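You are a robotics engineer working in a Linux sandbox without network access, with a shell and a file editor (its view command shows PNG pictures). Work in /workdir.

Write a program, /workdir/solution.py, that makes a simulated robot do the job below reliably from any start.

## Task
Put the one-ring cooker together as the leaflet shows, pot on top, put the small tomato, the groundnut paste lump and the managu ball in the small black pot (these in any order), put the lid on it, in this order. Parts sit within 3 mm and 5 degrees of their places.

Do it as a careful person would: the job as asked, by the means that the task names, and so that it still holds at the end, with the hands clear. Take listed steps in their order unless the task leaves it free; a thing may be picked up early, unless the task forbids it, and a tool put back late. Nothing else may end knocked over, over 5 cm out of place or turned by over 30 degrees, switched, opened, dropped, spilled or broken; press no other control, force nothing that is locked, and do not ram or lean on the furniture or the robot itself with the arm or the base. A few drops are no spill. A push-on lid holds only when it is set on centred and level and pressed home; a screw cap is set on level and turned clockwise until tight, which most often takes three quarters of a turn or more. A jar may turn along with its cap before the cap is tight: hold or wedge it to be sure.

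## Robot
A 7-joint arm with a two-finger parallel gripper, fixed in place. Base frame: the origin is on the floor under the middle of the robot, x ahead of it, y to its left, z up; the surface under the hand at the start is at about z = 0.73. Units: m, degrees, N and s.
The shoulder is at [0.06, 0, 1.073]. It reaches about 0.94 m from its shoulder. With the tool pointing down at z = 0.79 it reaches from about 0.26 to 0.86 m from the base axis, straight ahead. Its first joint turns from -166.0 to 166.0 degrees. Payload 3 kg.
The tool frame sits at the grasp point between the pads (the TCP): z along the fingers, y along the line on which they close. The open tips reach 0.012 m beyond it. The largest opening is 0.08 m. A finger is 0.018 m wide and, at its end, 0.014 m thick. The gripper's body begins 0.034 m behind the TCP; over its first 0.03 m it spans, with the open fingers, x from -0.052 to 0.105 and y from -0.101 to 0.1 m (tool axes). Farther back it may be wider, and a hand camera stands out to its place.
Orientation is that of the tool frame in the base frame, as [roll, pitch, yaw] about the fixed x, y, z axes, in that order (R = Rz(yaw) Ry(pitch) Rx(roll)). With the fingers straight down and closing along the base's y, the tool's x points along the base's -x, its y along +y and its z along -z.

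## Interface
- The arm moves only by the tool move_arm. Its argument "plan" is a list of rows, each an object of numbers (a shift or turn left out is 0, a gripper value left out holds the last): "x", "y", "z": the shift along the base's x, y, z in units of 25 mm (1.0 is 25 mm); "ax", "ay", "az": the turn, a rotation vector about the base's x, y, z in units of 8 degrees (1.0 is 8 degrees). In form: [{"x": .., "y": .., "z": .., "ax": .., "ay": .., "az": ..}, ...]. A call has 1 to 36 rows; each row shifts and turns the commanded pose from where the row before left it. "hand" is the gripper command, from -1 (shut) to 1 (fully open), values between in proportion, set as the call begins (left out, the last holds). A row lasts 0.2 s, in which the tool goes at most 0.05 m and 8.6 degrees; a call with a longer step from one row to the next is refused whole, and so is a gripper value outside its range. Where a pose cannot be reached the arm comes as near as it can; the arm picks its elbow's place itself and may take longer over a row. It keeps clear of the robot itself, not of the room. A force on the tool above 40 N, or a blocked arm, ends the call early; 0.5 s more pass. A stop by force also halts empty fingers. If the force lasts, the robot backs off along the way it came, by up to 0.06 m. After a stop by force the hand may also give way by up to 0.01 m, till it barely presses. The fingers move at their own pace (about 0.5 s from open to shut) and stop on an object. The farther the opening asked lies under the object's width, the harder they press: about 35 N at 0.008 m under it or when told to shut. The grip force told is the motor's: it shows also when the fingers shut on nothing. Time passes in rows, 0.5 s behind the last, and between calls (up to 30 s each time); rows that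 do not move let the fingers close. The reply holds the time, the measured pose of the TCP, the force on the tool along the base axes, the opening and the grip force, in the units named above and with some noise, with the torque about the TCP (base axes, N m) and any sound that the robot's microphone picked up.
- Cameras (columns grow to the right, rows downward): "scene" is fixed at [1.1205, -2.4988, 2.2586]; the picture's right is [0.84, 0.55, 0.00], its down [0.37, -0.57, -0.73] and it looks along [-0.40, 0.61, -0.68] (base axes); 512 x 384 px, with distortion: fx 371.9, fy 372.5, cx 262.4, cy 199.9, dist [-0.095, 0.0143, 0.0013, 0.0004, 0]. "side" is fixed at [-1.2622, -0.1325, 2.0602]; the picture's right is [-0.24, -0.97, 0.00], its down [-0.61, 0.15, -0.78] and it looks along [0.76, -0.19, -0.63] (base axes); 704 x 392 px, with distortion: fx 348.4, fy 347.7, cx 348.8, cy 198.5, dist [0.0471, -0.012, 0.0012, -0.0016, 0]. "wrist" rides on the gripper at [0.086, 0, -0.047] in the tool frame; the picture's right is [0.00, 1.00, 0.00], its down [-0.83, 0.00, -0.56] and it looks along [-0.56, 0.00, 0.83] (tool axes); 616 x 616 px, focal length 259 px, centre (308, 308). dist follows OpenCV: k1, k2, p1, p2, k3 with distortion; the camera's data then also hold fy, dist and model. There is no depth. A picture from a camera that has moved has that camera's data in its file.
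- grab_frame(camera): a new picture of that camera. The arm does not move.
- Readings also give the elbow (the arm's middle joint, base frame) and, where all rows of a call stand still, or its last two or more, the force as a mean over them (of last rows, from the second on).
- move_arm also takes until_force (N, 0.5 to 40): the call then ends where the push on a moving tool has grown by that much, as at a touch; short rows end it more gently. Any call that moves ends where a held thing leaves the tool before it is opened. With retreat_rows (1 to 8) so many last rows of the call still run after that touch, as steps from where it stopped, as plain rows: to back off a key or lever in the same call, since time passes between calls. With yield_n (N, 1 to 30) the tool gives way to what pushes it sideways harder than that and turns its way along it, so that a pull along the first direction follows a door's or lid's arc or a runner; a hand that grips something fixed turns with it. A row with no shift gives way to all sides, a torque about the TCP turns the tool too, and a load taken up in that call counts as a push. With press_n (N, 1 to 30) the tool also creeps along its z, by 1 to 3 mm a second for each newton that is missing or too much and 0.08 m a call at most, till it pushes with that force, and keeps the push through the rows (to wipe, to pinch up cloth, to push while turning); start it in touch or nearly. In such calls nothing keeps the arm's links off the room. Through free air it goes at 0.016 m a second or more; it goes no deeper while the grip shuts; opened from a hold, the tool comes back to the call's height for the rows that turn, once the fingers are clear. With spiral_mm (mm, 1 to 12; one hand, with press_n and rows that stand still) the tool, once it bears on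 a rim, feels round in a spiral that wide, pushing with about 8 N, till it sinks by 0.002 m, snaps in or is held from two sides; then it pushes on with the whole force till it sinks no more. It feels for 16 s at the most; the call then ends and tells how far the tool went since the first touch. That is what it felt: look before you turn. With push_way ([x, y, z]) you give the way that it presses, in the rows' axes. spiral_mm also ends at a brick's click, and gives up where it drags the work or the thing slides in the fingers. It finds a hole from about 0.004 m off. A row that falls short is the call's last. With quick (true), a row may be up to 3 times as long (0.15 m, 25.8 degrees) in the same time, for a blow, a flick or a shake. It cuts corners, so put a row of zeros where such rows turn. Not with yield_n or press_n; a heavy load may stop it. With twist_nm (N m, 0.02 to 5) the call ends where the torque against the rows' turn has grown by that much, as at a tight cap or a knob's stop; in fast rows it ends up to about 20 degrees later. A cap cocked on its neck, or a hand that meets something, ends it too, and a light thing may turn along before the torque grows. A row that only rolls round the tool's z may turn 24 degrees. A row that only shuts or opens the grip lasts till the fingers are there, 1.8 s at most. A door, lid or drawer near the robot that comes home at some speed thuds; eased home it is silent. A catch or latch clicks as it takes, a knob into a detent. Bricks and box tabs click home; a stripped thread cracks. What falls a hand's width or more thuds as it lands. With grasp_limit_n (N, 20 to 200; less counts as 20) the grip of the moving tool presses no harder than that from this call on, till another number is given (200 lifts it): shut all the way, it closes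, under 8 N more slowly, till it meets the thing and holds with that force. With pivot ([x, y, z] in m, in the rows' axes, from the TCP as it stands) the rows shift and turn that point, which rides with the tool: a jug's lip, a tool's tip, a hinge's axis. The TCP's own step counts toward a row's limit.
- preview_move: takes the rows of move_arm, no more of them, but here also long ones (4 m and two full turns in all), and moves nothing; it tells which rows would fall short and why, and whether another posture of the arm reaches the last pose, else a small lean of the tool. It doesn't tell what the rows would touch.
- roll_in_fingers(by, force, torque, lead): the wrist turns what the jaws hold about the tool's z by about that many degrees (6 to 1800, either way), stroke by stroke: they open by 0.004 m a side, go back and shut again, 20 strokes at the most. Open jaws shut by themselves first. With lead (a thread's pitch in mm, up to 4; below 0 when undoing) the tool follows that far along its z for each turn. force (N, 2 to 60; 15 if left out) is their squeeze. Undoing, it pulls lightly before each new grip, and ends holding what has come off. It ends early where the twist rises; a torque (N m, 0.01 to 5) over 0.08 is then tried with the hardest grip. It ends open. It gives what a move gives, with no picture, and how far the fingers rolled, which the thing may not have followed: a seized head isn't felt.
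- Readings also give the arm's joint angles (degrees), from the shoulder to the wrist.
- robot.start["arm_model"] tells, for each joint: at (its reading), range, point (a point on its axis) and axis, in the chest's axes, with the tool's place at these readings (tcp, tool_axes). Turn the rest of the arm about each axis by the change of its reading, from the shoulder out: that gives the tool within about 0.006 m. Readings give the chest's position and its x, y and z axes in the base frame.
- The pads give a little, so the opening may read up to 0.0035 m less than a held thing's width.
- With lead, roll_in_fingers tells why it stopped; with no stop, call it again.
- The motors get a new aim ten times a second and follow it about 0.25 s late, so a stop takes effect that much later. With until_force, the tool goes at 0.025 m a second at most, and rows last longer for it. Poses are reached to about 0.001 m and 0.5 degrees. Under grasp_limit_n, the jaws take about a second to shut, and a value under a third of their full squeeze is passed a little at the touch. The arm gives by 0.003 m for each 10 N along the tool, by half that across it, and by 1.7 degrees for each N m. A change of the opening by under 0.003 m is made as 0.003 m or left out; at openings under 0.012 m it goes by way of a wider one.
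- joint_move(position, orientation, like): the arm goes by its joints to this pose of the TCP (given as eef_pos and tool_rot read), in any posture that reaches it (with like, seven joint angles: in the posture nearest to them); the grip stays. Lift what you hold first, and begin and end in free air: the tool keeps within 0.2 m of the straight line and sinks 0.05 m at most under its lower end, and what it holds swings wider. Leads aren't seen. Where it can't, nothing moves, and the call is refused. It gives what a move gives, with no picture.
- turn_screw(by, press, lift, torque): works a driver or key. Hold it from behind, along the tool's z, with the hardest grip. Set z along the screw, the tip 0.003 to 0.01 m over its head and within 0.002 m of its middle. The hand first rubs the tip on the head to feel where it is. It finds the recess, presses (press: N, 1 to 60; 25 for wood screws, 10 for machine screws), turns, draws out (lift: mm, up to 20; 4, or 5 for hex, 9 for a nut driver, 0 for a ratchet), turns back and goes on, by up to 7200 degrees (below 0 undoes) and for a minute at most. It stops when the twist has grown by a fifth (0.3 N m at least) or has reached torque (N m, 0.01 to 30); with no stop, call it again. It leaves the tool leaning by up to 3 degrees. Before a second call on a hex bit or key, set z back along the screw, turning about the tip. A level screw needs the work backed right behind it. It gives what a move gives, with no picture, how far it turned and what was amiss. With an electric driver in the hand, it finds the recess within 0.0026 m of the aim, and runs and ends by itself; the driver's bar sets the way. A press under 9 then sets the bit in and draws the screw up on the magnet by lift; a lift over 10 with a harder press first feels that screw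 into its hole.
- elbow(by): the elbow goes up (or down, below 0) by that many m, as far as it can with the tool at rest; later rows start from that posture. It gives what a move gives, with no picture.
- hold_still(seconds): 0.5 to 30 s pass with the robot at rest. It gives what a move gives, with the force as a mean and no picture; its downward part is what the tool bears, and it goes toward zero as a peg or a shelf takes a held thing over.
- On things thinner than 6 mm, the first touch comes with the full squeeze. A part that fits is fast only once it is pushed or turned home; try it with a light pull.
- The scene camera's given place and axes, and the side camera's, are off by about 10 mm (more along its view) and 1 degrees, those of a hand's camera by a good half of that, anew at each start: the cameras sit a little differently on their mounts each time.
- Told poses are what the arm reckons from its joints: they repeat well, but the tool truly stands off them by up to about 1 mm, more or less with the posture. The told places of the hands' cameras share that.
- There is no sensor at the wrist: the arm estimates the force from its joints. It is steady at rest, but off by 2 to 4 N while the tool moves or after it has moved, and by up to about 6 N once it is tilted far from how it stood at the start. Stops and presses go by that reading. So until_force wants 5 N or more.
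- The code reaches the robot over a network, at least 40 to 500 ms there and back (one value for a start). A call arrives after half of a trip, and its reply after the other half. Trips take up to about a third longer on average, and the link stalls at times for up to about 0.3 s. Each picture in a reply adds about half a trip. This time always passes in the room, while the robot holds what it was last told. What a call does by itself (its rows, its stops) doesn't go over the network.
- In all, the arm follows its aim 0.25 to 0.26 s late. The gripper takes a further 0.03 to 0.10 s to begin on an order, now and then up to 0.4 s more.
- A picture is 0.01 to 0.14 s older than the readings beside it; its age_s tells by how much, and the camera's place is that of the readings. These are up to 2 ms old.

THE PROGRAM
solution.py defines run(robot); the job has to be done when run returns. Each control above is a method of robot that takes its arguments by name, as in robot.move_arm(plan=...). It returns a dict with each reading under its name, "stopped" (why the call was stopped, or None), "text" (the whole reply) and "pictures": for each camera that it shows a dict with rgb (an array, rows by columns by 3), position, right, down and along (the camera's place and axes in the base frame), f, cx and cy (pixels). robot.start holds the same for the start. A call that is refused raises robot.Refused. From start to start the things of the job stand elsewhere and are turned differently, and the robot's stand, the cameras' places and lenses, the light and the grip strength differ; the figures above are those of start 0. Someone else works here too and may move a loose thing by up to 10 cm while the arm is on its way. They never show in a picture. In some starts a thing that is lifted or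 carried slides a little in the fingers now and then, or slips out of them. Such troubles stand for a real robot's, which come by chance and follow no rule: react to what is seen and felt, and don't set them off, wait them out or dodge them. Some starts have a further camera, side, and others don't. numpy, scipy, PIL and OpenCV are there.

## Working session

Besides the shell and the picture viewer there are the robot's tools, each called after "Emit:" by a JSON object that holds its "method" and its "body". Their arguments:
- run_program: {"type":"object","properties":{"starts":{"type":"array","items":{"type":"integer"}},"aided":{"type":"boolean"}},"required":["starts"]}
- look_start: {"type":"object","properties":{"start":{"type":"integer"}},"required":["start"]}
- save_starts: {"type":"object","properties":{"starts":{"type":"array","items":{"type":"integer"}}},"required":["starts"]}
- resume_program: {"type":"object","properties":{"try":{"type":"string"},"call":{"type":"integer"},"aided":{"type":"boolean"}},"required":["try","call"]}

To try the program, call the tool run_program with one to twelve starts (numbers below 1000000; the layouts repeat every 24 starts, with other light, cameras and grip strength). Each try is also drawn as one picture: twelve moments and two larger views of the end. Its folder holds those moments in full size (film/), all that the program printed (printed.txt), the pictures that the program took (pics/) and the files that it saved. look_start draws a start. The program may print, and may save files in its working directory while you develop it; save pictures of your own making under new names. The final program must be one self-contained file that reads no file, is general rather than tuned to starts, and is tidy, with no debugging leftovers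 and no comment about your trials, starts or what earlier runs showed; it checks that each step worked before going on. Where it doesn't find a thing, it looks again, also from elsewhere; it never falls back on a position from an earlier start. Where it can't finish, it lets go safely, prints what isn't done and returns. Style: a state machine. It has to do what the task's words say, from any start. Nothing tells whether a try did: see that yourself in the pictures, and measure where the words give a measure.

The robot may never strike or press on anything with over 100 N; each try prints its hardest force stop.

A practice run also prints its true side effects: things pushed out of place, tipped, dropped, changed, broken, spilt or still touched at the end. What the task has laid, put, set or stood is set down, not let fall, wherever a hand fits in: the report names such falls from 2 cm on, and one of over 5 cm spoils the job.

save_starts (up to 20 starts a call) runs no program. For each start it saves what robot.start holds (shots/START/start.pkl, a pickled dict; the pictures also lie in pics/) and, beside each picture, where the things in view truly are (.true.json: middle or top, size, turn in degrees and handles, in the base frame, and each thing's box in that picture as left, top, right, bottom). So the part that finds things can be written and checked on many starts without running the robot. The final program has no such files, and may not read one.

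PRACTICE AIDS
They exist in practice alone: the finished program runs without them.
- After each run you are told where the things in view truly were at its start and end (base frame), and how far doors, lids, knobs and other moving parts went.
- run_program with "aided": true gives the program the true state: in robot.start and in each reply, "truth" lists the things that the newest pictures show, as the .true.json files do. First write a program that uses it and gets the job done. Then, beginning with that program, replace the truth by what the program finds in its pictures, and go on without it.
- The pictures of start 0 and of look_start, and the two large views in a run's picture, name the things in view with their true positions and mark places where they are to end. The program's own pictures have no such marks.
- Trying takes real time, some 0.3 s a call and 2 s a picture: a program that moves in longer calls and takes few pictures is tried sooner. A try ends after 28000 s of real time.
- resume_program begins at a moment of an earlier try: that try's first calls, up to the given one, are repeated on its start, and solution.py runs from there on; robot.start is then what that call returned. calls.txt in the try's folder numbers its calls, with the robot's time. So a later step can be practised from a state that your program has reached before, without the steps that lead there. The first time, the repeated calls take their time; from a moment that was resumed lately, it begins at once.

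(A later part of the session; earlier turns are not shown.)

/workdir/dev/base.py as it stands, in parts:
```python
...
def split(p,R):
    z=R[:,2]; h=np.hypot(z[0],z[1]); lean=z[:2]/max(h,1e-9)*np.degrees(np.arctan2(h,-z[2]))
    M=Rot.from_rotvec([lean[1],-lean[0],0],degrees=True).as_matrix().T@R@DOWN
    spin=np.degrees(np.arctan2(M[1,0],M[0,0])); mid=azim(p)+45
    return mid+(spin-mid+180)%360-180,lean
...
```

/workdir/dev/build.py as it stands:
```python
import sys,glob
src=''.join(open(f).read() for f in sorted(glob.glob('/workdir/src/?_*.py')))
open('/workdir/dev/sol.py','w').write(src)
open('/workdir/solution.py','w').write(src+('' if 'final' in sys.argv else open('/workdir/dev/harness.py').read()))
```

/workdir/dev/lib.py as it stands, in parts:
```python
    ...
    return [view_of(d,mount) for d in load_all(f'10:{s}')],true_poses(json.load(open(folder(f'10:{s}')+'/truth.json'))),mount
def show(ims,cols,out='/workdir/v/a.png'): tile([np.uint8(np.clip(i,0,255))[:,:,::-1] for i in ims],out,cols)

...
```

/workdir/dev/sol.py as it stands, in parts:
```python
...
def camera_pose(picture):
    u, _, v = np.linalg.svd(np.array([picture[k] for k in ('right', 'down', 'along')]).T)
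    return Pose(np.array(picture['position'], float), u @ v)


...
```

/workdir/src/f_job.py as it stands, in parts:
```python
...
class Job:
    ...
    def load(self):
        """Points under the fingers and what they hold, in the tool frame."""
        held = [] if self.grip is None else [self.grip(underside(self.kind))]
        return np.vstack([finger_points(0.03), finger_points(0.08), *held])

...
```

Emit:
{"method": "run_program", "body": {"starts": [1008,1009,1010,1011,1012,1013,1014,1015,1016,1017,1018,1019]}}

```text
start 1008: the program ran to its end; ended at 553 s after 279 calls; force stops 0; side effects: none; picture: runs/109_start1008/film.png
truly, at the start (base frame, m): burner crown middle [0.475, 0.778, 0.74], turned -135.0 degrees; little burner cap middle [0.527, 0.655, 0.737], turned 170.0 degrees; square pan support middle [0.329, 0.622, 0.753], turned -47.0 degrees; small black pot middle [0.599, 0.197, 0.769], turned -44.0 degrees; small tomato middle [0.39, 0.244, 0.757], turned -159.0 degrees; pot top [0.599, 0.197, 0.734], turned -44.0 degrees; groundnut paste lump middle [0.389, 0.404, 0.755], turned 91.0 degrees; managu ball middle [0.39, 0.323, 0.758], turned 91.0 degrees; steel pot lid middle [0.768, 0.343, 0.75], turned 123.0 degrees; prep board middle [0.389, 0.324, 0.734], turned 91.0 degrees; crank grip middle [0.258, 0.739, 0.758], turned -45.0 degrees; upper burr middle [0.177, 0.693, 0.74], turned -45.0 degrees
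truly, at the end (base frame, m): burner crown middle [0.616, 0.516, 0.802], turned -149.0 degrees; little burner cap middle [0.617, 0.516, 0.813], turned 170.0 degrees; square pan support middle [0.615, 0.515, 0.811], turned -45.0 degrees; small black pot middle [0.615, 0.516, 0.873], turned -45.0 degrees; small tomato middle [0.652, 0.517, 0.856], turned -159.0 degrees; pot top [0.615, 0.516, 0.838], turned -45.0 degrees; groundnut paste lump middle [0.609, 0.549, 0.855], turned -169.0 degrees; managu ball middle [0.596, 0.502, 0.858], turned 86.0 degrees; steel pot lid middle [0.615, 0.516, 0.926], turned 123.0 degrees; prep board middle [0.389, 0.324, 0.734], turned 91.0 degrees
The cooker is built, the pot is filled and covered.

start 1009: the program ran to its end; ended at 684 s after 329 calls; force stops 0; side effects: none; picture: runs/109_start1009/film.png
truly, at the start (base frame, m): burner crown middle [0.719, -0.408, 0.74], turned 33.0 degrees; little burner cap middle [0.66, -0.331, 0.737], turned -33.0 degrees; square pan support middle [0.555, -0.189, 0.753], turned 32.0 degrees; small black pot middle [0.164, -0.496, 0.769], turned -82.0 degrees; small tomato middle [0.354, -0.218, 0.757], turned 54.0 degrees; pot top [0.164, -0.496, 0.734], turned -82.0 degrees; groundnut paste lump middle [0.443, -0.35, 0.755], turned -56.0 degrees; managu ball middle [0.398, -0.283, 0.758], turned -56.0 degrees; steel pot lid middle [0.417, -0.687, 0.75], turned -124.0 degrees; prep board middle [0.399, -0.284, 0.734], turned -56.0 degrees; one-ring cooker middle [0.55, -0.507, 0.769], turned -135.0 degrees
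truly, at the end (base frame, m): square pan support middle [0.551, -0.508, 0.811], turned 45.0 degrees; small black pot middle [0.552, -0.51, 0.873], turned -134.0 degrees; pot top [0.552, -0.51, 0.838], turned -134.0 degrees; steel pot lid middle [0.552, -0.51, 0.926], turned -124.0 degrees; prep board middle [0.399, -0.284, 0.734], turned -56.0 degrees; one-ring cooker middle [0.55, -0.507, 0.769], turned -135.0 degrees
The cooker is built, the pot is filled and covered.

start 1010: the program ran to its end; ended at 582 s after 320 calls; force stops 0; side effects: none; picture: runs/109_start1010/film.png
truly, at the start (base frame, m): burner crown middle [0.784, 0.22, 0.74], turned 37.0 degrees; little burner cap middle [0.877, 0.307, 0.737], turned -13.0 degrees; square pan support middle [0.61, 0.265, 0.753], turned 0.0 degrees; small black pot middle [0.589, -0.257, 0.769], turned -176.0 degrees; small tomato middle [0.556, 0.122, 0.757], turned 25.0 degrees; pot top [0.589, -0.257, 0.734], turned -176.0 degrees; groundnut paste lump middle [0.571, -0.037, 0.755], turned -85.0 degrees; managu ball middle [0.563, 0.043, 0.758], turned -85.0 degrees; steel pot lid middle [0.805, -0.252, 0.75], turned -90.0 degrees
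truly, at the end (base frame, m): burner crown middle [0.751, -0.02, 0.802], turned 60.0 degrees; little burner cap middle [0.751, -0.021, 0.813], turned -28.0 degrees; square pan support middle [0.75, -0.02, 0.811], turned 0.0 degrees; small black pot middle [0.75, -0.02, 0.873], turned -90.0 degrees; small tomato middle [0.777, -0.01, 0.856], turned 41.0 degrees; pot top [0.75, -0.02, 0.838], turned -90.0 degrees; groundnut paste lump middle [0.712, -0.006, 0.855], turned -111.0 degrees; managu ball middle [0.753, -0.056, 0.858], turned -125.0 degrees; steel pot lid middle [0.75, -0.02, 0.926], turned -89.0 degrees; prep board middle [0.563, 0.042, 0.734], turned -85.0 degrees; one-ring cooker middle [0.748, -0.02, 0.769], turned -90.0 degrees
The cooker is built, the pot is filled and covered.

start 1011: the program ran to its end; ended at 579 s after 309 calls; force stops 0; side effects: none; picture: runs/109_start1011/film.png
truly, at the start (base frame, m): burner crown middle [0.825, 0.255, 0.74], turned 168.0 degrees; little burner cap middle [0.728, 0.209, 0.737], turned -28.0 degrees; square pan support middle [0.539, 0.245, 0.753], turned 12.0 degrees; small black pot middle [0.536, -0.255, 0.769], turned -173.0 degrees; small tomato middle [0.56, -0.091, 0.757], turned -73.0 degrees; pot top [0.536, -0.255, 0.734], turned -173.0 degrees; groundnut paste lump middle [0.4, -0.082, 0.755], turned 177.0 degrees; managu ball middle [0.481, -0.086, 0.758], turned 177.0 degrees; steel pot lid middle [0.771, -0.287, 0.75], turned -91.0 degrees; upper burr middle [0.565, 0.415, 0.74], turned -90.0 degrees; crank grip middle [0.655, 0.39, 0.758], turned -90.0 degrees; lower burr middle [0.565, 0.505, 0.737], turned -90.0 degrees; spacer collar middle [0.655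, 0.455, 0.745], turned -90.0 degrees; feed worm middle [0.655, 0.518, 0.747], turned -90.0 degrees; spindle cap middle [0.73, 0.382, 0.74], turned -90.0 degrees
truly, at the end (base frame, m): burner crown middle [0.75, -0.02, 0.802], turned -135.0 degrees; little burner cap middle [0.75, -0.021, 0.813], turned -72.0 degrees; square pan support middle [0.751, -0.02, 0.811], turned 0.0 degrees; small black pot middle [0.751, -0.02, 0.873], turned -90.0 degrees; small tomato middle [0.778, 0.003, 0.856], turned -33.0 degrees; pot top [0.751, -0.02, 0.838], turned -90.0 degrees; groundnut paste lump middle [0.763, -0.051, 0.855], turned 104.0 degrees; managu ball middle [0.724, -0.01, 0.858], turned 157.0 degrees; steel pot lid middle [0.752, -0.02, 0.926], turned -91.0 degrees; prep board middle [0.48, -0.087, 0.734], turned 177.0 degrees; one-ring cooker middle [0.748, -0.02, 0.769], turned -90.0 degrees
The cooker is built, the pot is filled and covered.

start 1012: the program ran to its end; ended at 620 s after 341 calls; force stops 0; side effects: none; picture: runs/109_start1012/film.png
truly, at the start (base frame, m): burner crown middle [0.743, 0.192, 0.74], turned -141.0 degrees; little burner cap middle [0.85, 0.332, 0.737], turned 179.0 degrees; square pan support middle [0.547, 0.286, 0.753], turned -106.0 degrees; small black pot middle [0.536, -0.216, 0.769], turned -89.0 degrees; small tomato middle [0.41, 0.076, 0.757], turned 110.0 degrees; pot top [0.536, -0.216, 0.734], turned -89.0 degrees; groundnut paste lump middle [0.57, 0.074, 0.755], turned 0.0 degrees; managu ball middle [0.489, 0.075, 0.758], turned 0.0 degrees; steel pot lid middle [0.777, -0.199, 0.75], turned -93.0 degrees; upper burr middle [0.565, 0.465, 0.74], turned -90.0 degrees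; prep board middle [0.49, 0.075, 0.734], turned 0.0 degrees; crank grip middle [0.655, 0.44, 0.758], turned -90.0 degrees; lower burr middle [0.565, 0.555, 0.737], turned -90.0 degrees; spacer collar middle [0.655, 0.505, 0.745], turned -90.0 degrees
truly, at the end (base frame, m): burner crown middle [0.751, 0.03, 0.802], turned -120.0 degrees; little burner cap middle [0.752, 0.03, 0.813], turned 149.0 degrees; square pan support middle [0.75, 0.03, 0.811], turned -90.0 degrees; small black pot middle [0.75, 0.031, 0.873], turned -89.0 degrees; small tomato middle [0.714, 0.052, 0.857], turned 85.0 degrees; pot top [0.75, 0.031, 0.838], turned -89.0 degrees; groundnut paste lump middle [0.773, 0.05, 0.855], turned 49.0 degrees; managu ball middle [0.75, -0.002, 0.858], turned -71.0 degrees; steel pot lid middle [0.75, 0.031, 0.926], turned -93.0 degrees; prep board middle [0.49, 0.075, 0.734], turned 0.0 degrees; one-ring cooker middle [0.748, 0.03, 0.769], turned -90.0 degrees
The cooker is built, the pot is filled and covered.

start 1013: the program ran to its end; ended at 622 s after 291 calls; force stops 0; side effects: none; picture: runs/109_start1013/film.png
truly, at the start (base frame, m): burner crown middle [0.681, 0.159, 0.74], turned -111.0 degrees; little burner cap middle [0.866, 0.328, 0.737], turned 13.0 degrees; square pan support middle [0.537, 0.166, 0.753], turned 0.0 degrees; small black pot middle [0.633, -0.277, 0.769], turned 69.0 degrees; small tomato middle [0.413, -0.047, 0.757], turned 99.0 degrees; groundnut paste lump middle [0.57, -0.079, 0.755], turned -11.0 degrees; managu ball middle [0.491, -0.063, 0.758], turned -11.0 degrees; steel pot lid middle [0.848, -0.296, 0.75], turned -88.0 degrees
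truly, at the end (base frame, m): burner crown middle [0.8, -0.021, 0.802], turned -105.0 degrees; square pan support middle [0.8, -0.019, 0.811], turned 0.0 degrees; small black pot middle [0.801, -0.02, 0.873], turned 90.0 degrees; small tomato middle [0.77, -0.037, 0.857], turned 129.0 degrees; pot top [0.801, -0.02, 0.838], turned 90.0 degrees; groundnut paste lump middle [0.828, -0.042, 0.855], turned -52.0 degrees; managu ball middle [0.799, 0.011, 0.858], turned -51.0 degrees; steel pot lid middle [0.801, -0.02, 0.926], turned -88.0 degrees; prep board middle [0.492, -0.063, 0.734], turned -11.0 degrees
The cooker is built, the pot is filled and covered.

start 1014: the program ran to its end; ended at 663 s after 341 calls; force stops 0; side effects: none; picture: runs/109_start1014/film.png
truly, at the start (base frame, m): burner crown middle [0.819, 0.282, 0.74], turned 24.0 degrees; little burner cap middle [0.769, 0.394, 0.737], turned -77.0 degrees; square pan support middle [0.46, 0.319, 0.753], turned 60.0 degrees; small black pot middle [0.516, -0.2, 0.769], turned 133.0 degrees; small tomato middle [0.434, 0.122, 0.757], turned 70.0 degrees; pot top [0.516, -0.2, 0.734], turned 133.0 degrees; groundnut paste lump middle [0.555, 0.018, 0.755], turned -40.0 degrees; managu ball middle [0.494, 0.071, 0.758], turned -40.0 degrees; steel pot lid middle [0.757, -0.181, 0.75], turned 84.0 degrees; prep board middle [0.495, 0.07, 0.734], turned -40.0 degrees
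truly, at the end (base frame, m): burner crown middle [0.75, 0.08, 0.802], turned 30.0 degrees; little burner cap middle [0.751, 0.08, 0.813], turned -77.0 degrees; square pan support middle [0.75, 0.08, 0.811], turned 90.0 degrees; small black pot middle [0.75, 0.08, 0.873], turned 90.0 degrees; small tomato middle [0.752, 0.109, 0.856], turned 160.0 degrees; pot top [0.75, 0.08, 0.838], turned 90.0 degrees; groundnut paste lump middle [0.728, 0.067, 0.861], turned -18.0 degrees; managu ball middle [0.776, 0.062, 0.858], turned -20.0 degrees; steel pot lid middle [0.749, 0.08, 0.926], turned 84.0 degrees; prep board middle [0.495, 0.07, 0.734], turned -40.0 degrees; one-ring cooker middle [0.748, 0.08, 0.769], turned -90.0 degrees
The cooker is built, the pot is filled and covered.

start 1015: the program ran to its end; ended at 659 s after 333 calls; force stops 0; side effects: none; picture: runs/109_start1015/film.png
truly, at the start (base frame, m): burner crown middle [0.826, 0.159, 0.74], turned -28.0 degrees; little burner cap middle [0.815, 0.338, 0.737], turned 144.0 degrees; square pan support middle [0.565, 0.234, 0.753], turned -117.0 degrees; small black pot middle [0.492, -0.28, 0.769], turned -98.0 degrees; small tomato middle [0.577, 0.07, 0.757], turned 20.0 degrees; pot top [0.492, -0.28, 0.734], turned -98.0 degrees; groundnut paste lump middle [0.576, -0.09, 0.755], turned -90.0 degrees; managu ball middle [0.577, -0.009, 0.758], turned -90.0 degrees; steel pot lid middle [0.786, -0.295, 0.75], turned -77.0 degrees
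truly, at the end (base frame, m): burner crown middle [0.75, -0.02, 0.802], turned -30.0 degrees; little burner cap middle [0.75, -0.02, 0.813], turned 163.0 degrees; square pan support middle [0.75, -0.021, 0.811], turned -90.0 degrees; small black pot middle [0.75, -0.021, 0.873], turned -90.0 degrees; small tomato middle [0.745, 0.011, 0.857], turned -41.0 degrees; pot top [0.75, -0.021, 0.838], turned -90.0 degrees; groundnut paste lump middle [0.774, -0.041, 0.855], turned -140.0 degrees; managu ball middle [0.716, -0.039, 0.858], turned -69.0 degrees; steel pot lid middle [0.75, -0.021, 0.926], turned -77.0 degrees; prep board middle [0.577, -0.01, 0.734], turned -90.0 degrees; one-ring cooker middle [0.748, -0.02, 0.769], turned -90.0 degrees
The cooker is built, the pot is filled and covered.

start 1016: the program ran to its end; ended at 692 s after 338 calls; force stops 0; side effects: none; picture: runs/109_start1016/film.png
truly, at the start (base frame, m): burner crown middle [0.383, 0.757, 0.74], turned 158.0 degrees; little burner cap middle [0.473, 0.647, 0.737], turned -114.0 degrees; square pan support middle [0.325, 0.448, 0.753], turned -41.0 degrees; small black pot middle [0.578, 0.138, 0.769], turned -38.0 degrees; small tomato middle [0.476, 0.337, 0.757], turned -15.0 degrees; groundnut paste lump middle [0.384, 0.206, 0.755], turned -125.0 degrees; managu ball middle [0.431, 0.273, 0.758], turned -125.0 degrees; steel pot lid middle [0.803, 0.364, 0.75], turned -137.0 degrees; prep board middle [0.43, 0.271, 0.734], turned -125.0 degrees
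truly, at the end (base frame, m): burner crown middle [0.615, 0.516, 0.802], turned 106.0 degrees; little burner cap middle [0.616, 0.516, 0.813], turned -116.0 degrees; square pan support middle [0.615, 0.517, 0.811], turned -45.0 degrees; small black pot middle [0.615, 0.517, 0.873], turned -45.0 degrees; small tomato middle [0.611, 0.544, 0.856], turned 77.0 degrees; pot top [0.615, 0.517, 0.838], turned -45.0 degrees; groundnut paste lump middle [0.648, 0.505, 0.855], turned -145.0 degrees; managu ball middle [0.594, 0.495, 0.858], turned -95.0 degrees; steel pot lid middle [0.615, 0.518, 0.926], turned -137.0 degrees; prep board middle [0.43, 0.271, 0.734], turned -125.0 degrees
The cooker is built, the pot is filled and covered.

start 1017: the program ran to its end; ended at 543 s after 286 calls; force stops 0; side effects: none; picture: runs/109_start1017/film.png
truly, at the start (base frame, m): burner crown middle [0.893, 0.273, 0.74], turned -89.0 degrees; little burner cap middle [0.787, 0.199, 0.737], turned -87.0 degrees; square pan support middle [0.54, 0.197, 0.753], turned -87.0 degrees; small black pot middle [0.526, -0.267, 0.769], turned -15.0 degrees; small tomato middle [0.548, 0.051, 0.757], turned 17.0 degrees; groundnut paste lump middle [0.539, -0.109, 0.755], turned -93.0 degrees; managu ball middle [0.544, -0.028, 0.758], turned -93.0 degrees; steel pot lid middle [0.79, -0.258, 0.75], turned -82.0 degrees; upper burr middle [0.565, 0.415, 0.74], turned -90.0 degrees; crank grip middle [0.655, 0.39, 0.758], turned -90.0 degrees; lower burr middle [0.565, 0.505, 0.737], turned -90.0 degrees; spacer collar middle [0.655, 0.455, 0.745], turned -90.0 degrees
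truly, at the end (base frame, m): burner crown middle [0.751, -0.02, 0.802], turned -105.0 degrees; square pan support middle [0.751, -0.02, 0.811], turned -90.0 degrees; small black pot middle [0.751, -0.02, 0.873], turned -90.0 degrees; small tomato middle [0.757, -0.051, 0.857], turned -60.0 degrees; pot top [0.751, -0.02, 0.838], turned -90.0 degrees; managu ball middle [0.77, 0.005, 0.858], turned -83.0 degrees; steel pot lid middle [0.751, -0.02, 0.926], turned -82.0 degrees; prep board middle [0.544, -0.029, 0.734], turned -93.0 degrees; one-ring cooker middle [0.748, -0.02, 0.769], turned -90.0 degrees
The cooker is built, the pot is filled and covered.

start 1018: the program ran to its end; ended at 695 s after 326 calls; force stops 0; side effects: none; picture: runs/109_start1018/film.png
truly, at the start (base frame, m): burner crown middle [0.676, -0.426, 0.74], turned -6.0 degrees; little burner cap middle [0.831, -0.415, 0.737], turned -60.0 degrees; square pan support middle [0.589, -0.261, 0.753], turned -131.0 degrees; small black pot middle [0.208, -0.566, 0.769], turned -54.0 degrees; small tomato middle [0.338, -0.274, 0.757], turned 32.0 degrees; pot top [0.208, -0.566, 0.734], turned -54.0 degrees; groundnut paste lump middle [0.369, -0.43, 0.755], turned -78.0 degrees; managu ball middle [0.353, -0.351, 0.758], turned -78.0 degrees; steel pot lid middle [0.362, -0.739, 0.75], turned -133.0 degrees
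truly, at the end (base frame, m): square pan support middle [0.517, -0.544, 0.811], turned -135.0 degrees; small black pot middle [0.517, -0.544, 0.873], turned 45.0 degrees; small tomato middle [0.491, -0.528, 0.857], turned 1.0 degrees; pot top [0.517, -0.544, 0.838], turned 45.0 degrees; managu ball middle [0.545, -0.52, 0.858], turned -108.0 degrees; steel pot lid middle [0.517, -0.544, 0.926], turned -133.0 degrees; prep board middle [0.354, -0.352, 0.734], turned -78.0 degrees; one-ring cooker middle [0.515, -0.543, 0.769], turned -135.0 degrees
The cooker is built, the pot is filled and covered.

start 1019: the program ran to its end; ended at 629 s after 303 calls; force stops 0; side effects: none; picture: runs/109_start1019/film.png
truly, at the start (base frame, m): burner crown middle [0.827, 0.094, 0.74], turned -151.0 degrees; little burner cap middle [0.763, 0.26, 0.737], turned 92.0 degrees; square pan support middle [0.568, 0.194, 0.753], turned 90.0 degrees; small black pot middle [0.474, -0.305, 0.769], turned 18.0 degrees; small tomato middle [0.52, -0.127, 0.757], turned -148.0 degrees; pot top [0.474, -0.305, 0.734], turned 18.0 degrees; groundnut paste lump middle [0.486, 0.029, 0.755], turned 102.0 degrees; managu ball middle [0.503, -0.05, 0.758], turned 102.0 degrees; steel pot lid middle [0.721, -0.319, 0.75], turned -92.0 degrees; prep board middle [0.503, -0.049, 0.734], turned 102.0 degrees
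truly, at the end (base frame, m): burner crown middle [0.75, -0.07, 0.802], turned -135.0 degrees; little burner cap middle [0.75, -0.07, 0.813], turned 107.0 degrees; square pan support middle [0.75, -0.07, 0.811], turned 90.0 degrees; small black pot middle [0.752, -0.07, 0.873], turned 90.0 degrees; small tomato middle [0.721, -0.052, 0.857], turned -177.0 degrees; pot top [0.752, -0.07, 0.838], turned 90.0 degrees; groundnut paste lump middle [0.779, -0.048, 0.855], turned 141.0 degrees; managu ball middle [0.752, -0.101, 0.858], turned 73.0 degrees; steel pot lid middle [0.752, -0.069, 0.926], turned -92.0 degrees; prep board middle [0.503, -0.049, 0.734], turned 102.0 degrees; one-ring cooker middle [0.748, -0.07, 0.769], turned -90.0 degrees
The cooker is built, the pot is filled and covered.
```

```bash
cd /workdir && ls runs/109_start1009 runs/109_start1009/film; ls runs/109_start1009/pics | grep -c wrist.png; cat > dev/sheet.py <<'E'
"""sheet.py RUNDIR... : for each try, the wrist pictures that look down on the cooker, cropped round it"""
import sys,glob,json,cv2,numpy as np
def proj(d,p):
    q=np.array([d['right'],d['down'],d['along']])@(p-np.array(d['position']))
    return q[:2]/q[2]*d['f']+[d['cx'],d['cy']],q[2]
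rows=[]
for a in sys.argv[1:]:
    run,x,y=a.split(','); c=np.array([float(x),float(y),0.82]); ims=[]
    for f in sorted(glob.glob(f'/workdir/runs/{run}/pics/*_wrist.png')):
        d=json.load(open(f[:-4]+'.json')); d=d.get('camera',d) if 'position' not in d else d
        u,z=proj(d,c)
        if 0<z<0.4 and np.abs(u-308).max()<45:
            im=cv2.imread(f); h=int(min(0.125*d['f']/z,260)); u=u.astype(int)
            im=cv2.resize(im[u[1]-h:u[1]+h,u[0]-h:u[0]+h],(200,200),interpolation=cv2.INTER_AREA)
            im=np.uint8(255*(im/255)**0.7); cv2.putText(im,run.split('start')[1]+' '+f.split('/')[-1][:3],(3,14),0,0.45,(0,255,255),1); ims.append(im)
    print(run,len(ims)); rows.append(ims)
pick=lambda ims:[ims[i] for i in np.linspace(0,len(ims)-1,min(12,len(ims))).round().astype(int)]
out=[]
for ims in rows:
    ims=pick(ims[2:]); ims+=[np.zeros((200,200,3),np.uint8)]*(12-len(ims)); out+=[np.hstack(ims[:6]),np.hstack(ims[6:])]
cv2.imwrite('/workdir/v/a.png',np.vstack(out))
E
cat runs/109_start1009/pics/$(ls runs/109_start1009/pics | grep wrist.json | sed -n 3p); python3 dev/sheet.py 109_start1009,0.551,-0.509 109_start1018,0.517,-0.544
```

```text
runs/109_start1009:
calls.txt
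film
film.png
pics
printed.txt
solution.py

runs/109_start1009/film:
00_0s.png
01_30s.png
02_79s.png
03_101s.png
04_130s.png
05_171s.png
06_227s.png
07_284s.png
08_355s.png
09_446s.png
10_582s.png
11_684s.png
63
{"position": [0.1312, -0.3564, 1.1665], "right": [0.9806, 0.1959, -0.0019], "down": [0.163, -0.8102, 0.563], "along": [0.1087, -0.5524, -0.8264], "f": 259.4, "cx": 308.0, "cy": 308.0, "age_s": 0.093}109_start1009 24
109_start1018 14
```

View /workdir/v/a.png

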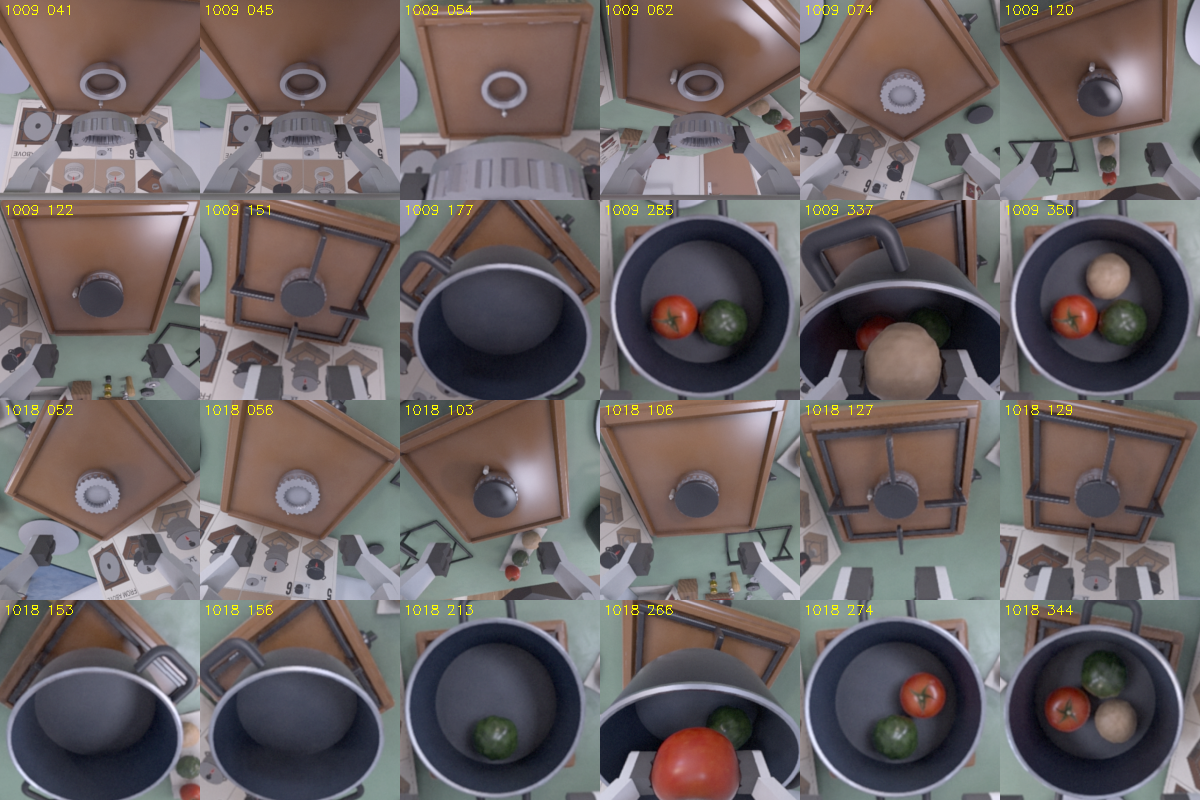

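```bash
cd /workdir && python3 dev/sheet.py 109_start1013,0.80,-0.02 109_start1017,0.75,-0.02
```

```text
109_start1013 16
109_start1017 16
```

View /workdir/v/a.png

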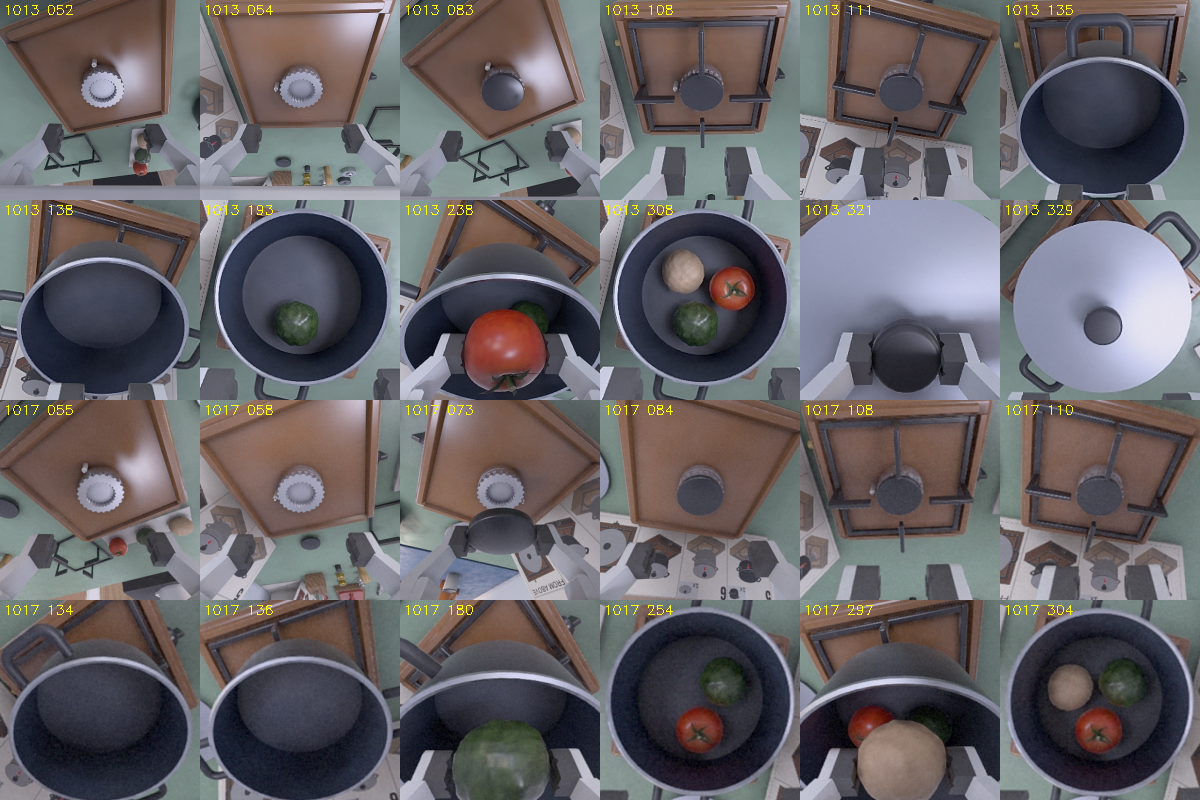

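Emit:
{"method": "run_program", "body": {"starts": [1020,1021,1022,1023,1024,1025,1026,1027,1028,1029,1030,1031]}}

```text
start 1020: the program ran to its end; ended at 588 s after 339 calls; force stops 0; side effects: none; picture: runs/110_start1020/film.png
truly, at the start (base frame, m): burner crown middle [0.665, -0.447, 0.74], turned -179.0 degrees; little burner cap middle [0.822, -0.42, 0.737], turned 158.0 degrees; square pan support middle [0.446, -0.191, 0.753], turned 138.0 degrees; small black pot middle [0.195, -0.592, 0.769], turned 163.0 degrees; small tomato middle [0.262, -0.271, 0.757], turned 31.0 degrees; pot top [0.195, -0.592, 0.734], turned 163.0 degrees; groundnut paste lump middle [0.292, -0.428, 0.755], turned -79.0 degrees; managu ball middle [0.277, -0.348, 0.758], turned -79.0 degrees; steel pot lid middle [0.391, -0.747, 0.75], turned -135.0 degrees; prep board middle [0.277, -0.35, 0.734], turned -79.0 degrees
truly, at the end (base frame, m): little burner cap middle [0.518, -0.545, 0.813], turned 129.0 degrees; square pan support middle [0.517, -0.544, 0.811], turned 135.0 degrees; small black pot middle [0.518, -0.545, 0.873], turned -135.0 degrees; small tomato middle [0.544, -0.559, 0.857], turned 1.0 degrees; pot top [0.518, -0.545, 0.838], turned -135.0 degrees; groundnut paste lump middle [0.5, -0.563, 0.861], turned -57.0 degrees; managu ball middle [0.512, -0.515, 0.858], turned -39.0 degrees; steel pot lid middle [0.518, -0.545, 0.926], turned -135.0 degrees; prep board middle [0.277, -0.35, 0.734], turned -79.0 degrees; one-ring cooker middle [0.515, -0.543, 0.769], turned -135.0 degrees
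The cooker is built, the pot is filled and covered.

start 1021: the program ran to its end; ended at 702 s after 325 calls; force stops 0; side effects: none; picture: runs/110_start1021/film.png
truly, at the start (base frame, m): burner crown middle [0.839, 0.365, 0.74], turned -79.0 degrees; little burner cap middle [0.801, 0.459, 0.737], turned -50.0 degrees; square pan support middle [0.583, 0.425, 0.753], turned -112.0 degrees; small black pot middle [0.505, -0.059, 0.769], turned -13.0 degrees; small tomato middle [0.427, 0.111, 0.757], turned 155.0 degrees; groundnut paste lump middle [0.539, 0.224, 0.755], turned 45.0 degrees; managu ball middle [0.483, 0.167, 0.758], turned 45.0 degrees; steel pot lid middle [0.769, -0.092, 0.75], turned 114.0 degrees
truly, at the end (base frame, m): burner crown middle [0.751, 0.18, 0.802], turned -105.0 degrees; little burner cap middle [0.752, 0.18, 0.813], turned -80.0 degrees; square pan support middle [0.75, 0.181, 0.811], turned -90.0 degrees; small black pot middle [0.75, 0.181, 0.873], turned -90.0 degrees; small tomato middle [0.772, 0.206, 0.856], turned -154.0 degrees; pot top [0.75, 0.181, 0.838], turned -90.0 degrees; groundnut paste lump middle [0.718, 0.193, 0.855], turned 26.0 degrees; managu ball middle [0.754, 0.151, 0.858], turned -45.0 degrees; steel pot lid middle [0.75, 0.181, 0.926], turned 114.0 degrees; prep board middle [0.483, 0.168, 0.734], turned 45.0 degrees; one-ring cooker middle [0.748, 0.18, 0.769], turned -90.0 degrees
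The cooker is built, the pot is filled and covered.

start 1022: the program ran to its end; ended at 653 s after 338 calls; force stops 0; side effects: none; picture: runs/110_start1022/film.png
truly, at the start (base frame, m): burner crown middle [0.825, 0.064, 0.74], turned 116.0 degrees; little burner cap middle [0.909, 0.198, 0.737], turned 72.0 degrees; square pan support middle [0.634, 0.109, 0.753], turned 81.0 degrees; small black pot middle [0.494, -0.364, 0.769], turned 65.0 degrees; small tomato middle [0.4, -0.055, 0.757], turned 111.0 degrees; groundnut paste lump middle [0.56, -0.053, 0.755], turned 1.0 degrees; managu ball middle [0.479, -0.054, 0.758], turned 1.0 degrees; steel pot lid middle [0.796, -0.401, 0.75], turned -88.0 degrees; upper burr middle [0.565, 0.315, 0.74], turned -90.0 degrees; crank grip middle [0.655, 0.29, 0.758], turned -90.0 degrees; spacer collar middle [0.655, 0.355, 0.745], turned -90.0 degrees; lower burr middle [0.565, 0.405, 0.737], turned -90.0 degrees; prep board middle [0.48, -0.054, 0.734], turned 1.0 degrees; spindle cap middle [0.73, 0.282, 0.74], turned -90.0 degrees; feed worm middle [0.655, 0.418, 0.747], turned -90.0 degrees; mill thumb nut middle [0.73, 0.347, 0.739], turned -90.0 degrees
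truly, at the end (base frame, m): little burner cap middle [0.751, -0.12, 0.813], turned 73.0 degrees; square pan support middle [0.751, -0.12, 0.811], turned 90.0 degrees; small black pot middle [0.75, -0.12, 0.873], turned 90.0 degrees; small tomato middle [0.741, -0.083, 0.856], turned 36.0 degrees; pot top [0.75, -0.12, 0.838], turned 90.0 degrees; groundnut paste lump middle [0.717, -0.132, 0.855], turned 21.0 degrees; managu ball middle [0.776, -0.138, 0.858], turned 11.0 degrees; steel pot lid middle [0.75, -0.12, 0.926], turned -86.0 degrees; prep board middle [0.48, -0.054, 0.734], turned 1.0 degrees; one-ring cooker middle [0.748, -0.12, 0.769], turned -90.0 degrees
The cooker is built, the pot is filled and covered.

start 1023: the program ran to its end; ended at 603 s after 333 calls; force stops 0; side effects: none; picture: runs/110_start1023/film.png
truly, at the start (base frame, m): burner crown middle [0.795, 0.15, 0.74], turned 148.0 degrees; little burner cap middle [0.771, 0.286, 0.737], turned -57.0 degrees; square pan support middle [0.479, 0.243, 0.753], turned 42.0 degrees; small black pot middle [0.447, -0.234, 0.769], turned -175.0 degrees; small tomato middle [0.416, -0.066, 0.757], turned 161.0 degrees; pot top [0.447, -0.234, 0.734], turned -175.0 degrees; groundnut paste lump middle [0.518, 0.057, 0.755], turned 51.0 degrees; managu ball middle [0.466, -0.006, 0.758], turned 51.0 degrees; steel pot lid middle [0.745, -0.261, 0.75], turned -94.0 degrees; prep board middle [0.467, -0.005, 0.734], turned 51.0 degrees; one-ring cooker middle [0.748, -0.02, 0.769], turned -90.0 degrees
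truly, at the end (base frame, m): little burner cap middle [0.749, -0.019, 0.813], turned -57.0 degrees; square pan support middle [0.75, -0.019, 0.811], turned 0.0 degrees; small black pot middle [0.751, -0.018, 0.873], turned -91.0 degrees; small tomato middle [0.766, -0.044, 0.857], turned 100.0 degrees; pot top [0.751, -0.018, 0.838], turned -91.0 degrees; groundnut paste lump middle [0.775, 0.009, 0.855], turned 100.0 degrees; managu ball middle [0.726, -0.006, 0.858], turned 10.0 degrees; steel pot lid middle [0.751, -0.019, 0.926], turned -94.0 degrees; prep board middle [0.467, -0.005, 0.734], turned 51.0 degrees; one-ring cooker middle [0.748, -0.02, 0.769], turned -90.0 degrees
The cooker is built, the pot is filled and covered.

start 1024: the program ran to its end; ended at 653 s after 319 calls; force stops 0; side effects: none; picture: runs/110_start1024/film.png
truly, at the start (base frame, m): burner crown middle [0.847, 0.049, 0.74], turned -25.0 degrees; little burner cap middle [0.912, 0.191, 0.737], turned 77.0 degrees; square pan support middle [0.587, 0.081, 0.753], turned 70.0 degrees; small black pot middle [0.56, -0.441, 0.769], turned -60.0 degrees; small tomato middle [0.602, -0.097, 0.757], turned -10.0 degrees; pot top [0.56, -0.441, 0.734], turned -60.0 degrees; groundnut paste lump middle [0.521, -0.234, 0.755], turned -120.0 degrees; managu ball middle [0.562, -0.165, 0.758], turned -120.0 degrees; steel pot lid middle [0.796, -0.382, 0.75], turned -89.0 degrees; prep board middle [0.562, -0.166, 0.734], turned -120.0 degrees
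truly, at the end (base frame, m): burner crown middle [0.8, -0.17, 0.802], turned -30.0 degrees; little burner cap middle [0.8, -0.17, 0.813], turned 77.0 degrees; square pan support middle [0.8, -0.17, 0.811], turned 90.0 degrees; small black pot middle [0.799, -0.17, 0.873], turned 90.0 degrees; small tomato middle [0.765, -0.164, 0.857], turned -20.0 degrees; pot top [0.799, -0.17, 0.838], turned 90.0 degrees; groundnut paste lump middle [0.806, -0.204, 0.855], turned 151.0 degrees; managu ball middle [0.817, -0.144, 0.858], turned -87.0 degrees; steel pot lid middle [0.799, -0.17, 0.926], turned 136.0 degrees; prep board middle [0.562, -0.166, 0.734], turned -120.0 degrees
The cooker is built, the pot is filled and covered.

start 1025: the program ran to its end; ended at 537 s after 294 calls; force stops 0; side effects: none; picture: runs/110_start1025/film.png
truly, at the start (base frame, m): burner crown middle [0.792, 0.428, 0.74], turned 14.0 degrees; little burner cap middle [0.772, 0.312, 0.737], turned -23.0 degrees; square pan support middle [0.587, 0.348, 0.753], turned 94.0 degrees; small black pot middle [0.455, -0.204, 0.769], turned 101.0 degrees; small tomato middle [0.539, 0.171, 0.757], turned 24.0 degrees; pot top [0.455, -0.204, 0.734], turned 101.0 degrees; groundnut paste lump middle [0.551, 0.012, 0.755], turned -86.0 degrees; managu ball middle [0.545, 0.092, 0.758], turned -86.0 degrees; steel pot lid middle [0.77, -0.206, 0.75], turned 66.0 degrees; prep board middle [0.546, 0.091, 0.734], turned -86.0 degrees
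truly, at the end (base frame, m): burner crown middle [0.75, 0.08, 0.802], turned -45.0 degrees; little burner cap middle [0.75, 0.081, 0.813], turned -22.0 degrees; square pan support middle [0.75, 0.08, 0.811], turned 90.0 degrees; small black pot middle [0.75, 0.08, 0.873], turned 90.0 degrees; small tomato middle [0.755, 0.11, 0.857], turned 104.0 degrees; pot top [0.75, 0.08, 0.838], turned 90.0 degrees; groundnut paste lump middle [0.714, 0.074, 0.855], turned -75.0 degrees; managu ball middle [0.769, 0.057, 0.858], turned -96.0 degrees; steel pot lid middle [0.751, 0.08, 0.926], turned 66.0 degrees; prep board middle [0.546, 0.091, 0.734], turned -86.0 degrees; one-ring cooker middle [0.748, 0.08, 0.769], turned -90.0 degrees
The cooker is built, the pot is filled and covered.

start 1026: the program ran to its end; ended at 778 s after 340 calls; force stops 0; side effects: none; picture: runs/110_start1026/film.png
truly, at the start (base frame, m): burner crown middle [0.568, 0.548, 0.74], turned 37.0 degrees; little burner cap middle [0.524, 0.731, 0.737], turned -97.0 degrees; square pan support middle [0.367, 0.482, 0.753], turned 80.0 degrees; small black pot middle [0.697, 0.093, 0.769], turned -138.0 degrees; small tomato middle [0.521, 0.351, 0.757], turned -18.0 degrees; pot top [0.697, 0.093, 0.734], turned -138.0 degrees; groundnut paste lump middle [0.422, 0.225, 0.755], turned -128.0 degrees; managu ball middle [0.472, 0.289, 0.758], turned -128.0 degrees; steel pot lid middle [0.867, 0.316, 0.75], turned -37.0 degrees; prep board middle [0.472, 0.288, 0.734], turned -128.0 degrees
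truly, at the end (base frame, m): little burner cap middle [0.686, 0.446, 0.813], turned -142.0 degrees; square pan support middle [0.685, 0.445, 0.811], turned 45.0 degrees; small black pot middle [0.685, 0.445, 0.873], turned -45.0 degrees; small tomato middle [0.661, 0.469, 0.856], turned -88.0 degrees; pot top [0.685, 0.445, 0.838], turned -45.0 degrees; groundnut paste lump middle [0.716, 0.455, 0.855], turned -108.0 degrees; managu ball middle [0.685, 0.414, 0.858], turned -48.0 degrees; steel pot lid middle [0.686, 0.445, 0.926], turned -38.0 degrees; prep board middle [0.472, 0.288, 0.734], turned -128.0 degrees
The cooker is built, the pot is filled and covered.

start 1027: the program ran to its end; ended at 626 s after 316 calls; force stops 0; side effects: none; picture: runs/110_start1027/film.png
truly, at the start (base frame, m): burner crown middle [0.499, 0.651, 0.74], turned 138.0 degrees; little burner cap middle [0.402, 0.74, 0.737], turned -176.0 degrees; square pan support middle [0.295, 0.546, 0.753], turned -52.0 degrees; small black pot middle [0.656, 0.203, 0.769], turned -148.0 degrees; small tomato middle [0.445, 0.242, 0.757], turned -130.0 degrees; pot top [0.656, 0.203, 0.734], turned -148.0 degrees; groundnut paste lump middle [0.365, 0.38, 0.755], turned 120.0 degrees; managu ball middle [0.405, 0.31, 0.758], turned 120.0 degrees; steel pot lid middle [0.817, 0.376, 0.75], turned -51.0 degrees; prep board middle [0.405, 0.311, 0.734], turned 120.0 degrees
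truly, at the end (base frame, m): burner crown middle [0.615, 0.516, 0.802], turned -165.0 degrees; little burner cap middle [0.616, 0.515, 0.813], turned 156.0 degrees; square pan support middle [0.614, 0.515, 0.811], turned -45.0 degrees; small black pot middle [0.615, 0.516, 0.873], turned -46.0 degrees; small tomato middle [0.587, 0.513, 0.856], turned -120.0 degrees; pot top [0.615, 0.516, 0.838], turned -46.0 degrees; groundnut paste lump middle [0.622, 0.55, 0.855], turned -157.0 degrees; managu ball middle [0.64, 0.497, 0.858], turned 110.0 degrees; steel pot lid middle [0.615, 0.516, 0.926], turned -66.0 degrees; prep board middle [0.405, 0.311, 0.734], turned 120.0 degrees
The cooker is built, the pot is filled and covered.

start 1028: the program ran to its end; ended at 573 s after 297 calls; force stops 0; side effects: none; picture: runs/110_start1028/film.png
truly, at the start (base frame, m): burner crown middle [0.687, 0.291, 0.74], turned 147.0 degrees; little burner cap middle [0.793, 0.352, 0.737], turned 59.0 degrees; square pan support middle [0.463, 0.347, 0.753], turned 118.0 degrees; small black pot middle [0.553, -0.189, 0.769], turned -53.0 degrees; small tomato middle [0.542, 0.158, 0.757], turned 30.0 degrees; pot top [0.553, -0.189, 0.734], turned -53.0 degrees; groundnut paste lump middle [0.57, 0.001, 0.755], turned -80.0 degrees; managu ball middle [0.556, 0.081, 0.758], turned -80.0 degrees; steel pot lid middle [0.796, -0.149, 0.75], turned -94.0 degrees; prep board middle [0.556, 0.08, 0.734], turned -80.0 degrees
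truly, at the end (base frame, m): burner crown middle [0.751, 0.08, 0.802], turned -90.0 degrees; little burner cap middle [0.75, 0.081, 0.813], turned 58.0 degrees; square pan support middle [0.751, 0.08, 0.811], turned 90.0 degrees; small black pot middle [0.751, 0.081, 0.873], turned -90.0 degrees; small tomato middle [0.776, 0.089, 0.856], turned 50.0 degrees; pot top [0.751, 0.081, 0.838], turned -90.0 degrees; groundnut paste lump middle [0.751, 0.044, 0.855], turned 0.0 degrees; managu ball middle [0.721, 0.09, 0.858], turned -70.0 degrees; steel pot lid middle [0.751, 0.081, 0.926], turned -94.0 degrees; prep board middle [0.556, 0.08, 0.734], turned -80.0 degrees; one-ring cooker middle [0.748, 0.08, 0.769], turned -90.0 degrees
The cooker is built, the pot is filled and covered.

start 1029: the program ran to its end; ended at 712 s after 350 calls; force stops 0; side effects: none; picture: runs/110_start1029/film.png
truly, at the start (base frame, m): burner crown middle [0.747, 0.103, 0.74], turned -81.0 degrees; little burner cap middle [0.882, 0.238, 0.737], turned -147.0 degrees; square pan support middle [0.593, 0.102, 0.753], turned -172.0 degrees; small black pot middle [0.54, -0.41, 0.769], turned 27.0 degrees; small tomato middle [0.559, -0.106, 0.757], turned -49.0 degrees; pot top [0.54, -0.41, 0.734], turned 27.0 degrees; groundnut paste lump middle [0.409, -0.162, 0.755], turned -159.0 degrees; managu ball middle [0.485, -0.134, 0.758], turned -159.0 degrees; steel pot lid middle [0.785, -0.39, 0.75], turned -88.0 degrees; prep board middle [0.484, -0.134, 0.734], turned -159.0 degrees; crank grip middle [0.655, 0.29, 0.758], turned -90.0 degrees; upper burr middle [0.565, 0.315, 0.74], turned -90.0 degrees; one-ring cooker middle [0.748, -0.12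, 0.769], turned -90.0 degrees; spindle cap middle [0.73, 0.282, 0.74], turned -90.0 degrees
truly, at the end (base frame, m): burner crown middle [0.751, -0.12, 0.802], turned 15.0 degrees; little burner cap middle [0.751, -0.121, 0.813], turned -147.0 degrees; square pan support middle [0.75, -0.12, 0.811], turned 180.0 degrees; small black pot middle [0.751, -0.12, 0.873], turned 90.0 degrees; small tomato middle [0.742, -0.089, 0.856], turned -119.0 degrees; pot top [0.751, -0.12, 0.838], turned 90.0 degrees; groundnut paste lump middle [0.783, -0.127, 0.855], turned -169.0 degrees; managu ball middle [0.73, -0.145, 0.858], turned -108.0 degrees; steel pot lid middle [0.751, -0.12, 0.926], turned -87.0 degrees; prep board middle [0.484, -0.134, 0.734], turned -159.0 degrees; one-ring cooker middle [0.748, -0.12, 0.769], turned -90.0 degrees
The cooker is built, the pot is filled and covered.

start 1030: the program ran to its end; ended at 281 s after 135 calls; force stops 0; side effects: none; picture: runs/110_start1030/film.png
truly, at the start (base frame, m): burner crown middle [0.802, 0.169, 0.74], turned 13.0 degrees; little burner cap middle [0.876, 0.263, 0.737], turned -110.0 degrees; square pan support middle [0.539, 0.237, 0.753], turned -143.0 degrees; small black pot middle [0.51, -0.288, 0.769], turned 151.0 degrees; small tomato middle [0.523, 0.063, 0.757], turned 20.0 degrees; pot top [0.51, -0.288, 0.734], turned 151.0 degrees; groundnut paste lump middle [0.523, -0.097, 0.755], turned -90.0 degrees; managu ball middle [0.523, -0.016, 0.758], turned -90.0 degrees; steel pot lid middle [0.776, -0.258, 0.75], turned -103.0 degrees; prep board middle [0.523, -0.017, 0.734], turned -90.0 degrees; one-ring cooker middle [0.748, -0.02, 0.769], turned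 -90.0 degrees
truly, at the end (base frame, m): burner crown middle [0.751, -0.02, 0.802], turned -44.0 degrees; little burner cap middle [0.876, 0.263, 0.737], turned -110.0 degrees; square pan support middle [0.539, 0.237, 0.753], turned -143.0 degrees; small black pot middle [0.51, -0.288, 0.769], turned 151.0 degrees; small tomato middle [0.523, 0.063, 0.757], turned 20.0 degrees; pot top [0.51, -0.288, 0.734], turned 151.0 degrees; groundnut paste lump middle [0.523, -0.097, 0.755], turned -90.0 degrees; managu ball middle [0.523, -0.016, 0.758], turned -90.0 degrees; steel pot lid middle [0.776, -0.258, 0.75], turned -103.0 degrees; prep board middle [0.523, -0.017, 0.734], turned -90.0 degrees
Not in place: burner cap, pan support, pot, managu ball, tomato, groundnut paste, lid

start 1031: the program ran to its end; ended at 552 s after 308 calls; force stops 0; side effects: none; picture: runs/110_start1031/film.png
truly, at the start (base frame, m): burner crown middle [0.49, 0.382, 0.74], turned 150.0 degrees; little burner cap middle [0.515, 0.73, 0.737], turned 157.0 degrees; square pan support middle [0.353, 0.611, 0.753], turned -39.0 degrees; small black pot middle [0.613, 0.118, 0.769], turned 101.0 degrees; small tomato middle [0.266, 0.431, 0.757], turned 71.0 degrees; groundnut paste lump middle [0.39, 0.33, 0.755], turned -39.0 degrees; managu ball middle [0.328, 0.381, 0.758], turned -39.0 degrees; steel pot lid middle [0.788, 0.312, 0.75], turned -61.0 degrees; prep board middle [0.329, 0.38, 0.734], turned -39.0 degrees; upper burr middle [0.177, 0.693, 0.74], turned -45.0 degrees
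truly, at the end (base frame, m): burner crown middle [0.615, 0.516, 0.802], turned 150.0 degrees; little burner cap middle [0.616, 0.517, 0.813], turned 157.0 degrees; square pan support middle [0.615, 0.516, 0.811], turned -45.0 degrees; small black pot middle [0.616, 0.516, 0.873], turned 135.0 degrees; small tomato middle [0.588, 0.531, 0.857], turned 42.0 degrees; pot top [0.616, 0.516, 0.838], turned 135.0 degrees; groundnut paste lump middle [0.644, 0.539, 0.855], turned 3.0 degrees; managu ball middle [0.626, 0.488, 0.858], turned -29.0 degrees; steel pot lid middle [0.616, 0.516, 0.926], turned -61.0 degrees; prep board middle [0.329, 0.38, 0.734], turned -39.0 degrees
The cooker is built, the pot is filled and covered.
```

```bash
cd /workdir && cp solution.py final_v10.py && python3 dev/build.py && cat runs/110_start1030/printed.txt && awk '{print $4}' runs/110_start1030/calls.txt | uniq -c | tail -30 | tr '\n' ';'
```

```text
Not in place: burner cap, pan support, pot, managu ball, tomato, groundnut paste, lid
      1 move_arm;      1 grab_frame;      1 move_arm;      1 grab_frame;      1 move_arm;      1 grab_frame;      1 move_arm;      1 grab_frame;      1 move_arm;      1 elbow;      1 grab_frame;      1 move_arm;      1 grab_frame;      1 move_arm;      1 grab_frame;      1 move_arm;      1 grab_frame;      1 move_arm;      1 grab_frame;      1 move_arm;      1 grab_frame;      1 move_arm;      1 grab_frame;      1 move_arm;      1 grab_frame;      1 move_arm;      1 grab_frame;      1 move_arm;      1 grab_frame;      2 move_arm;
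```

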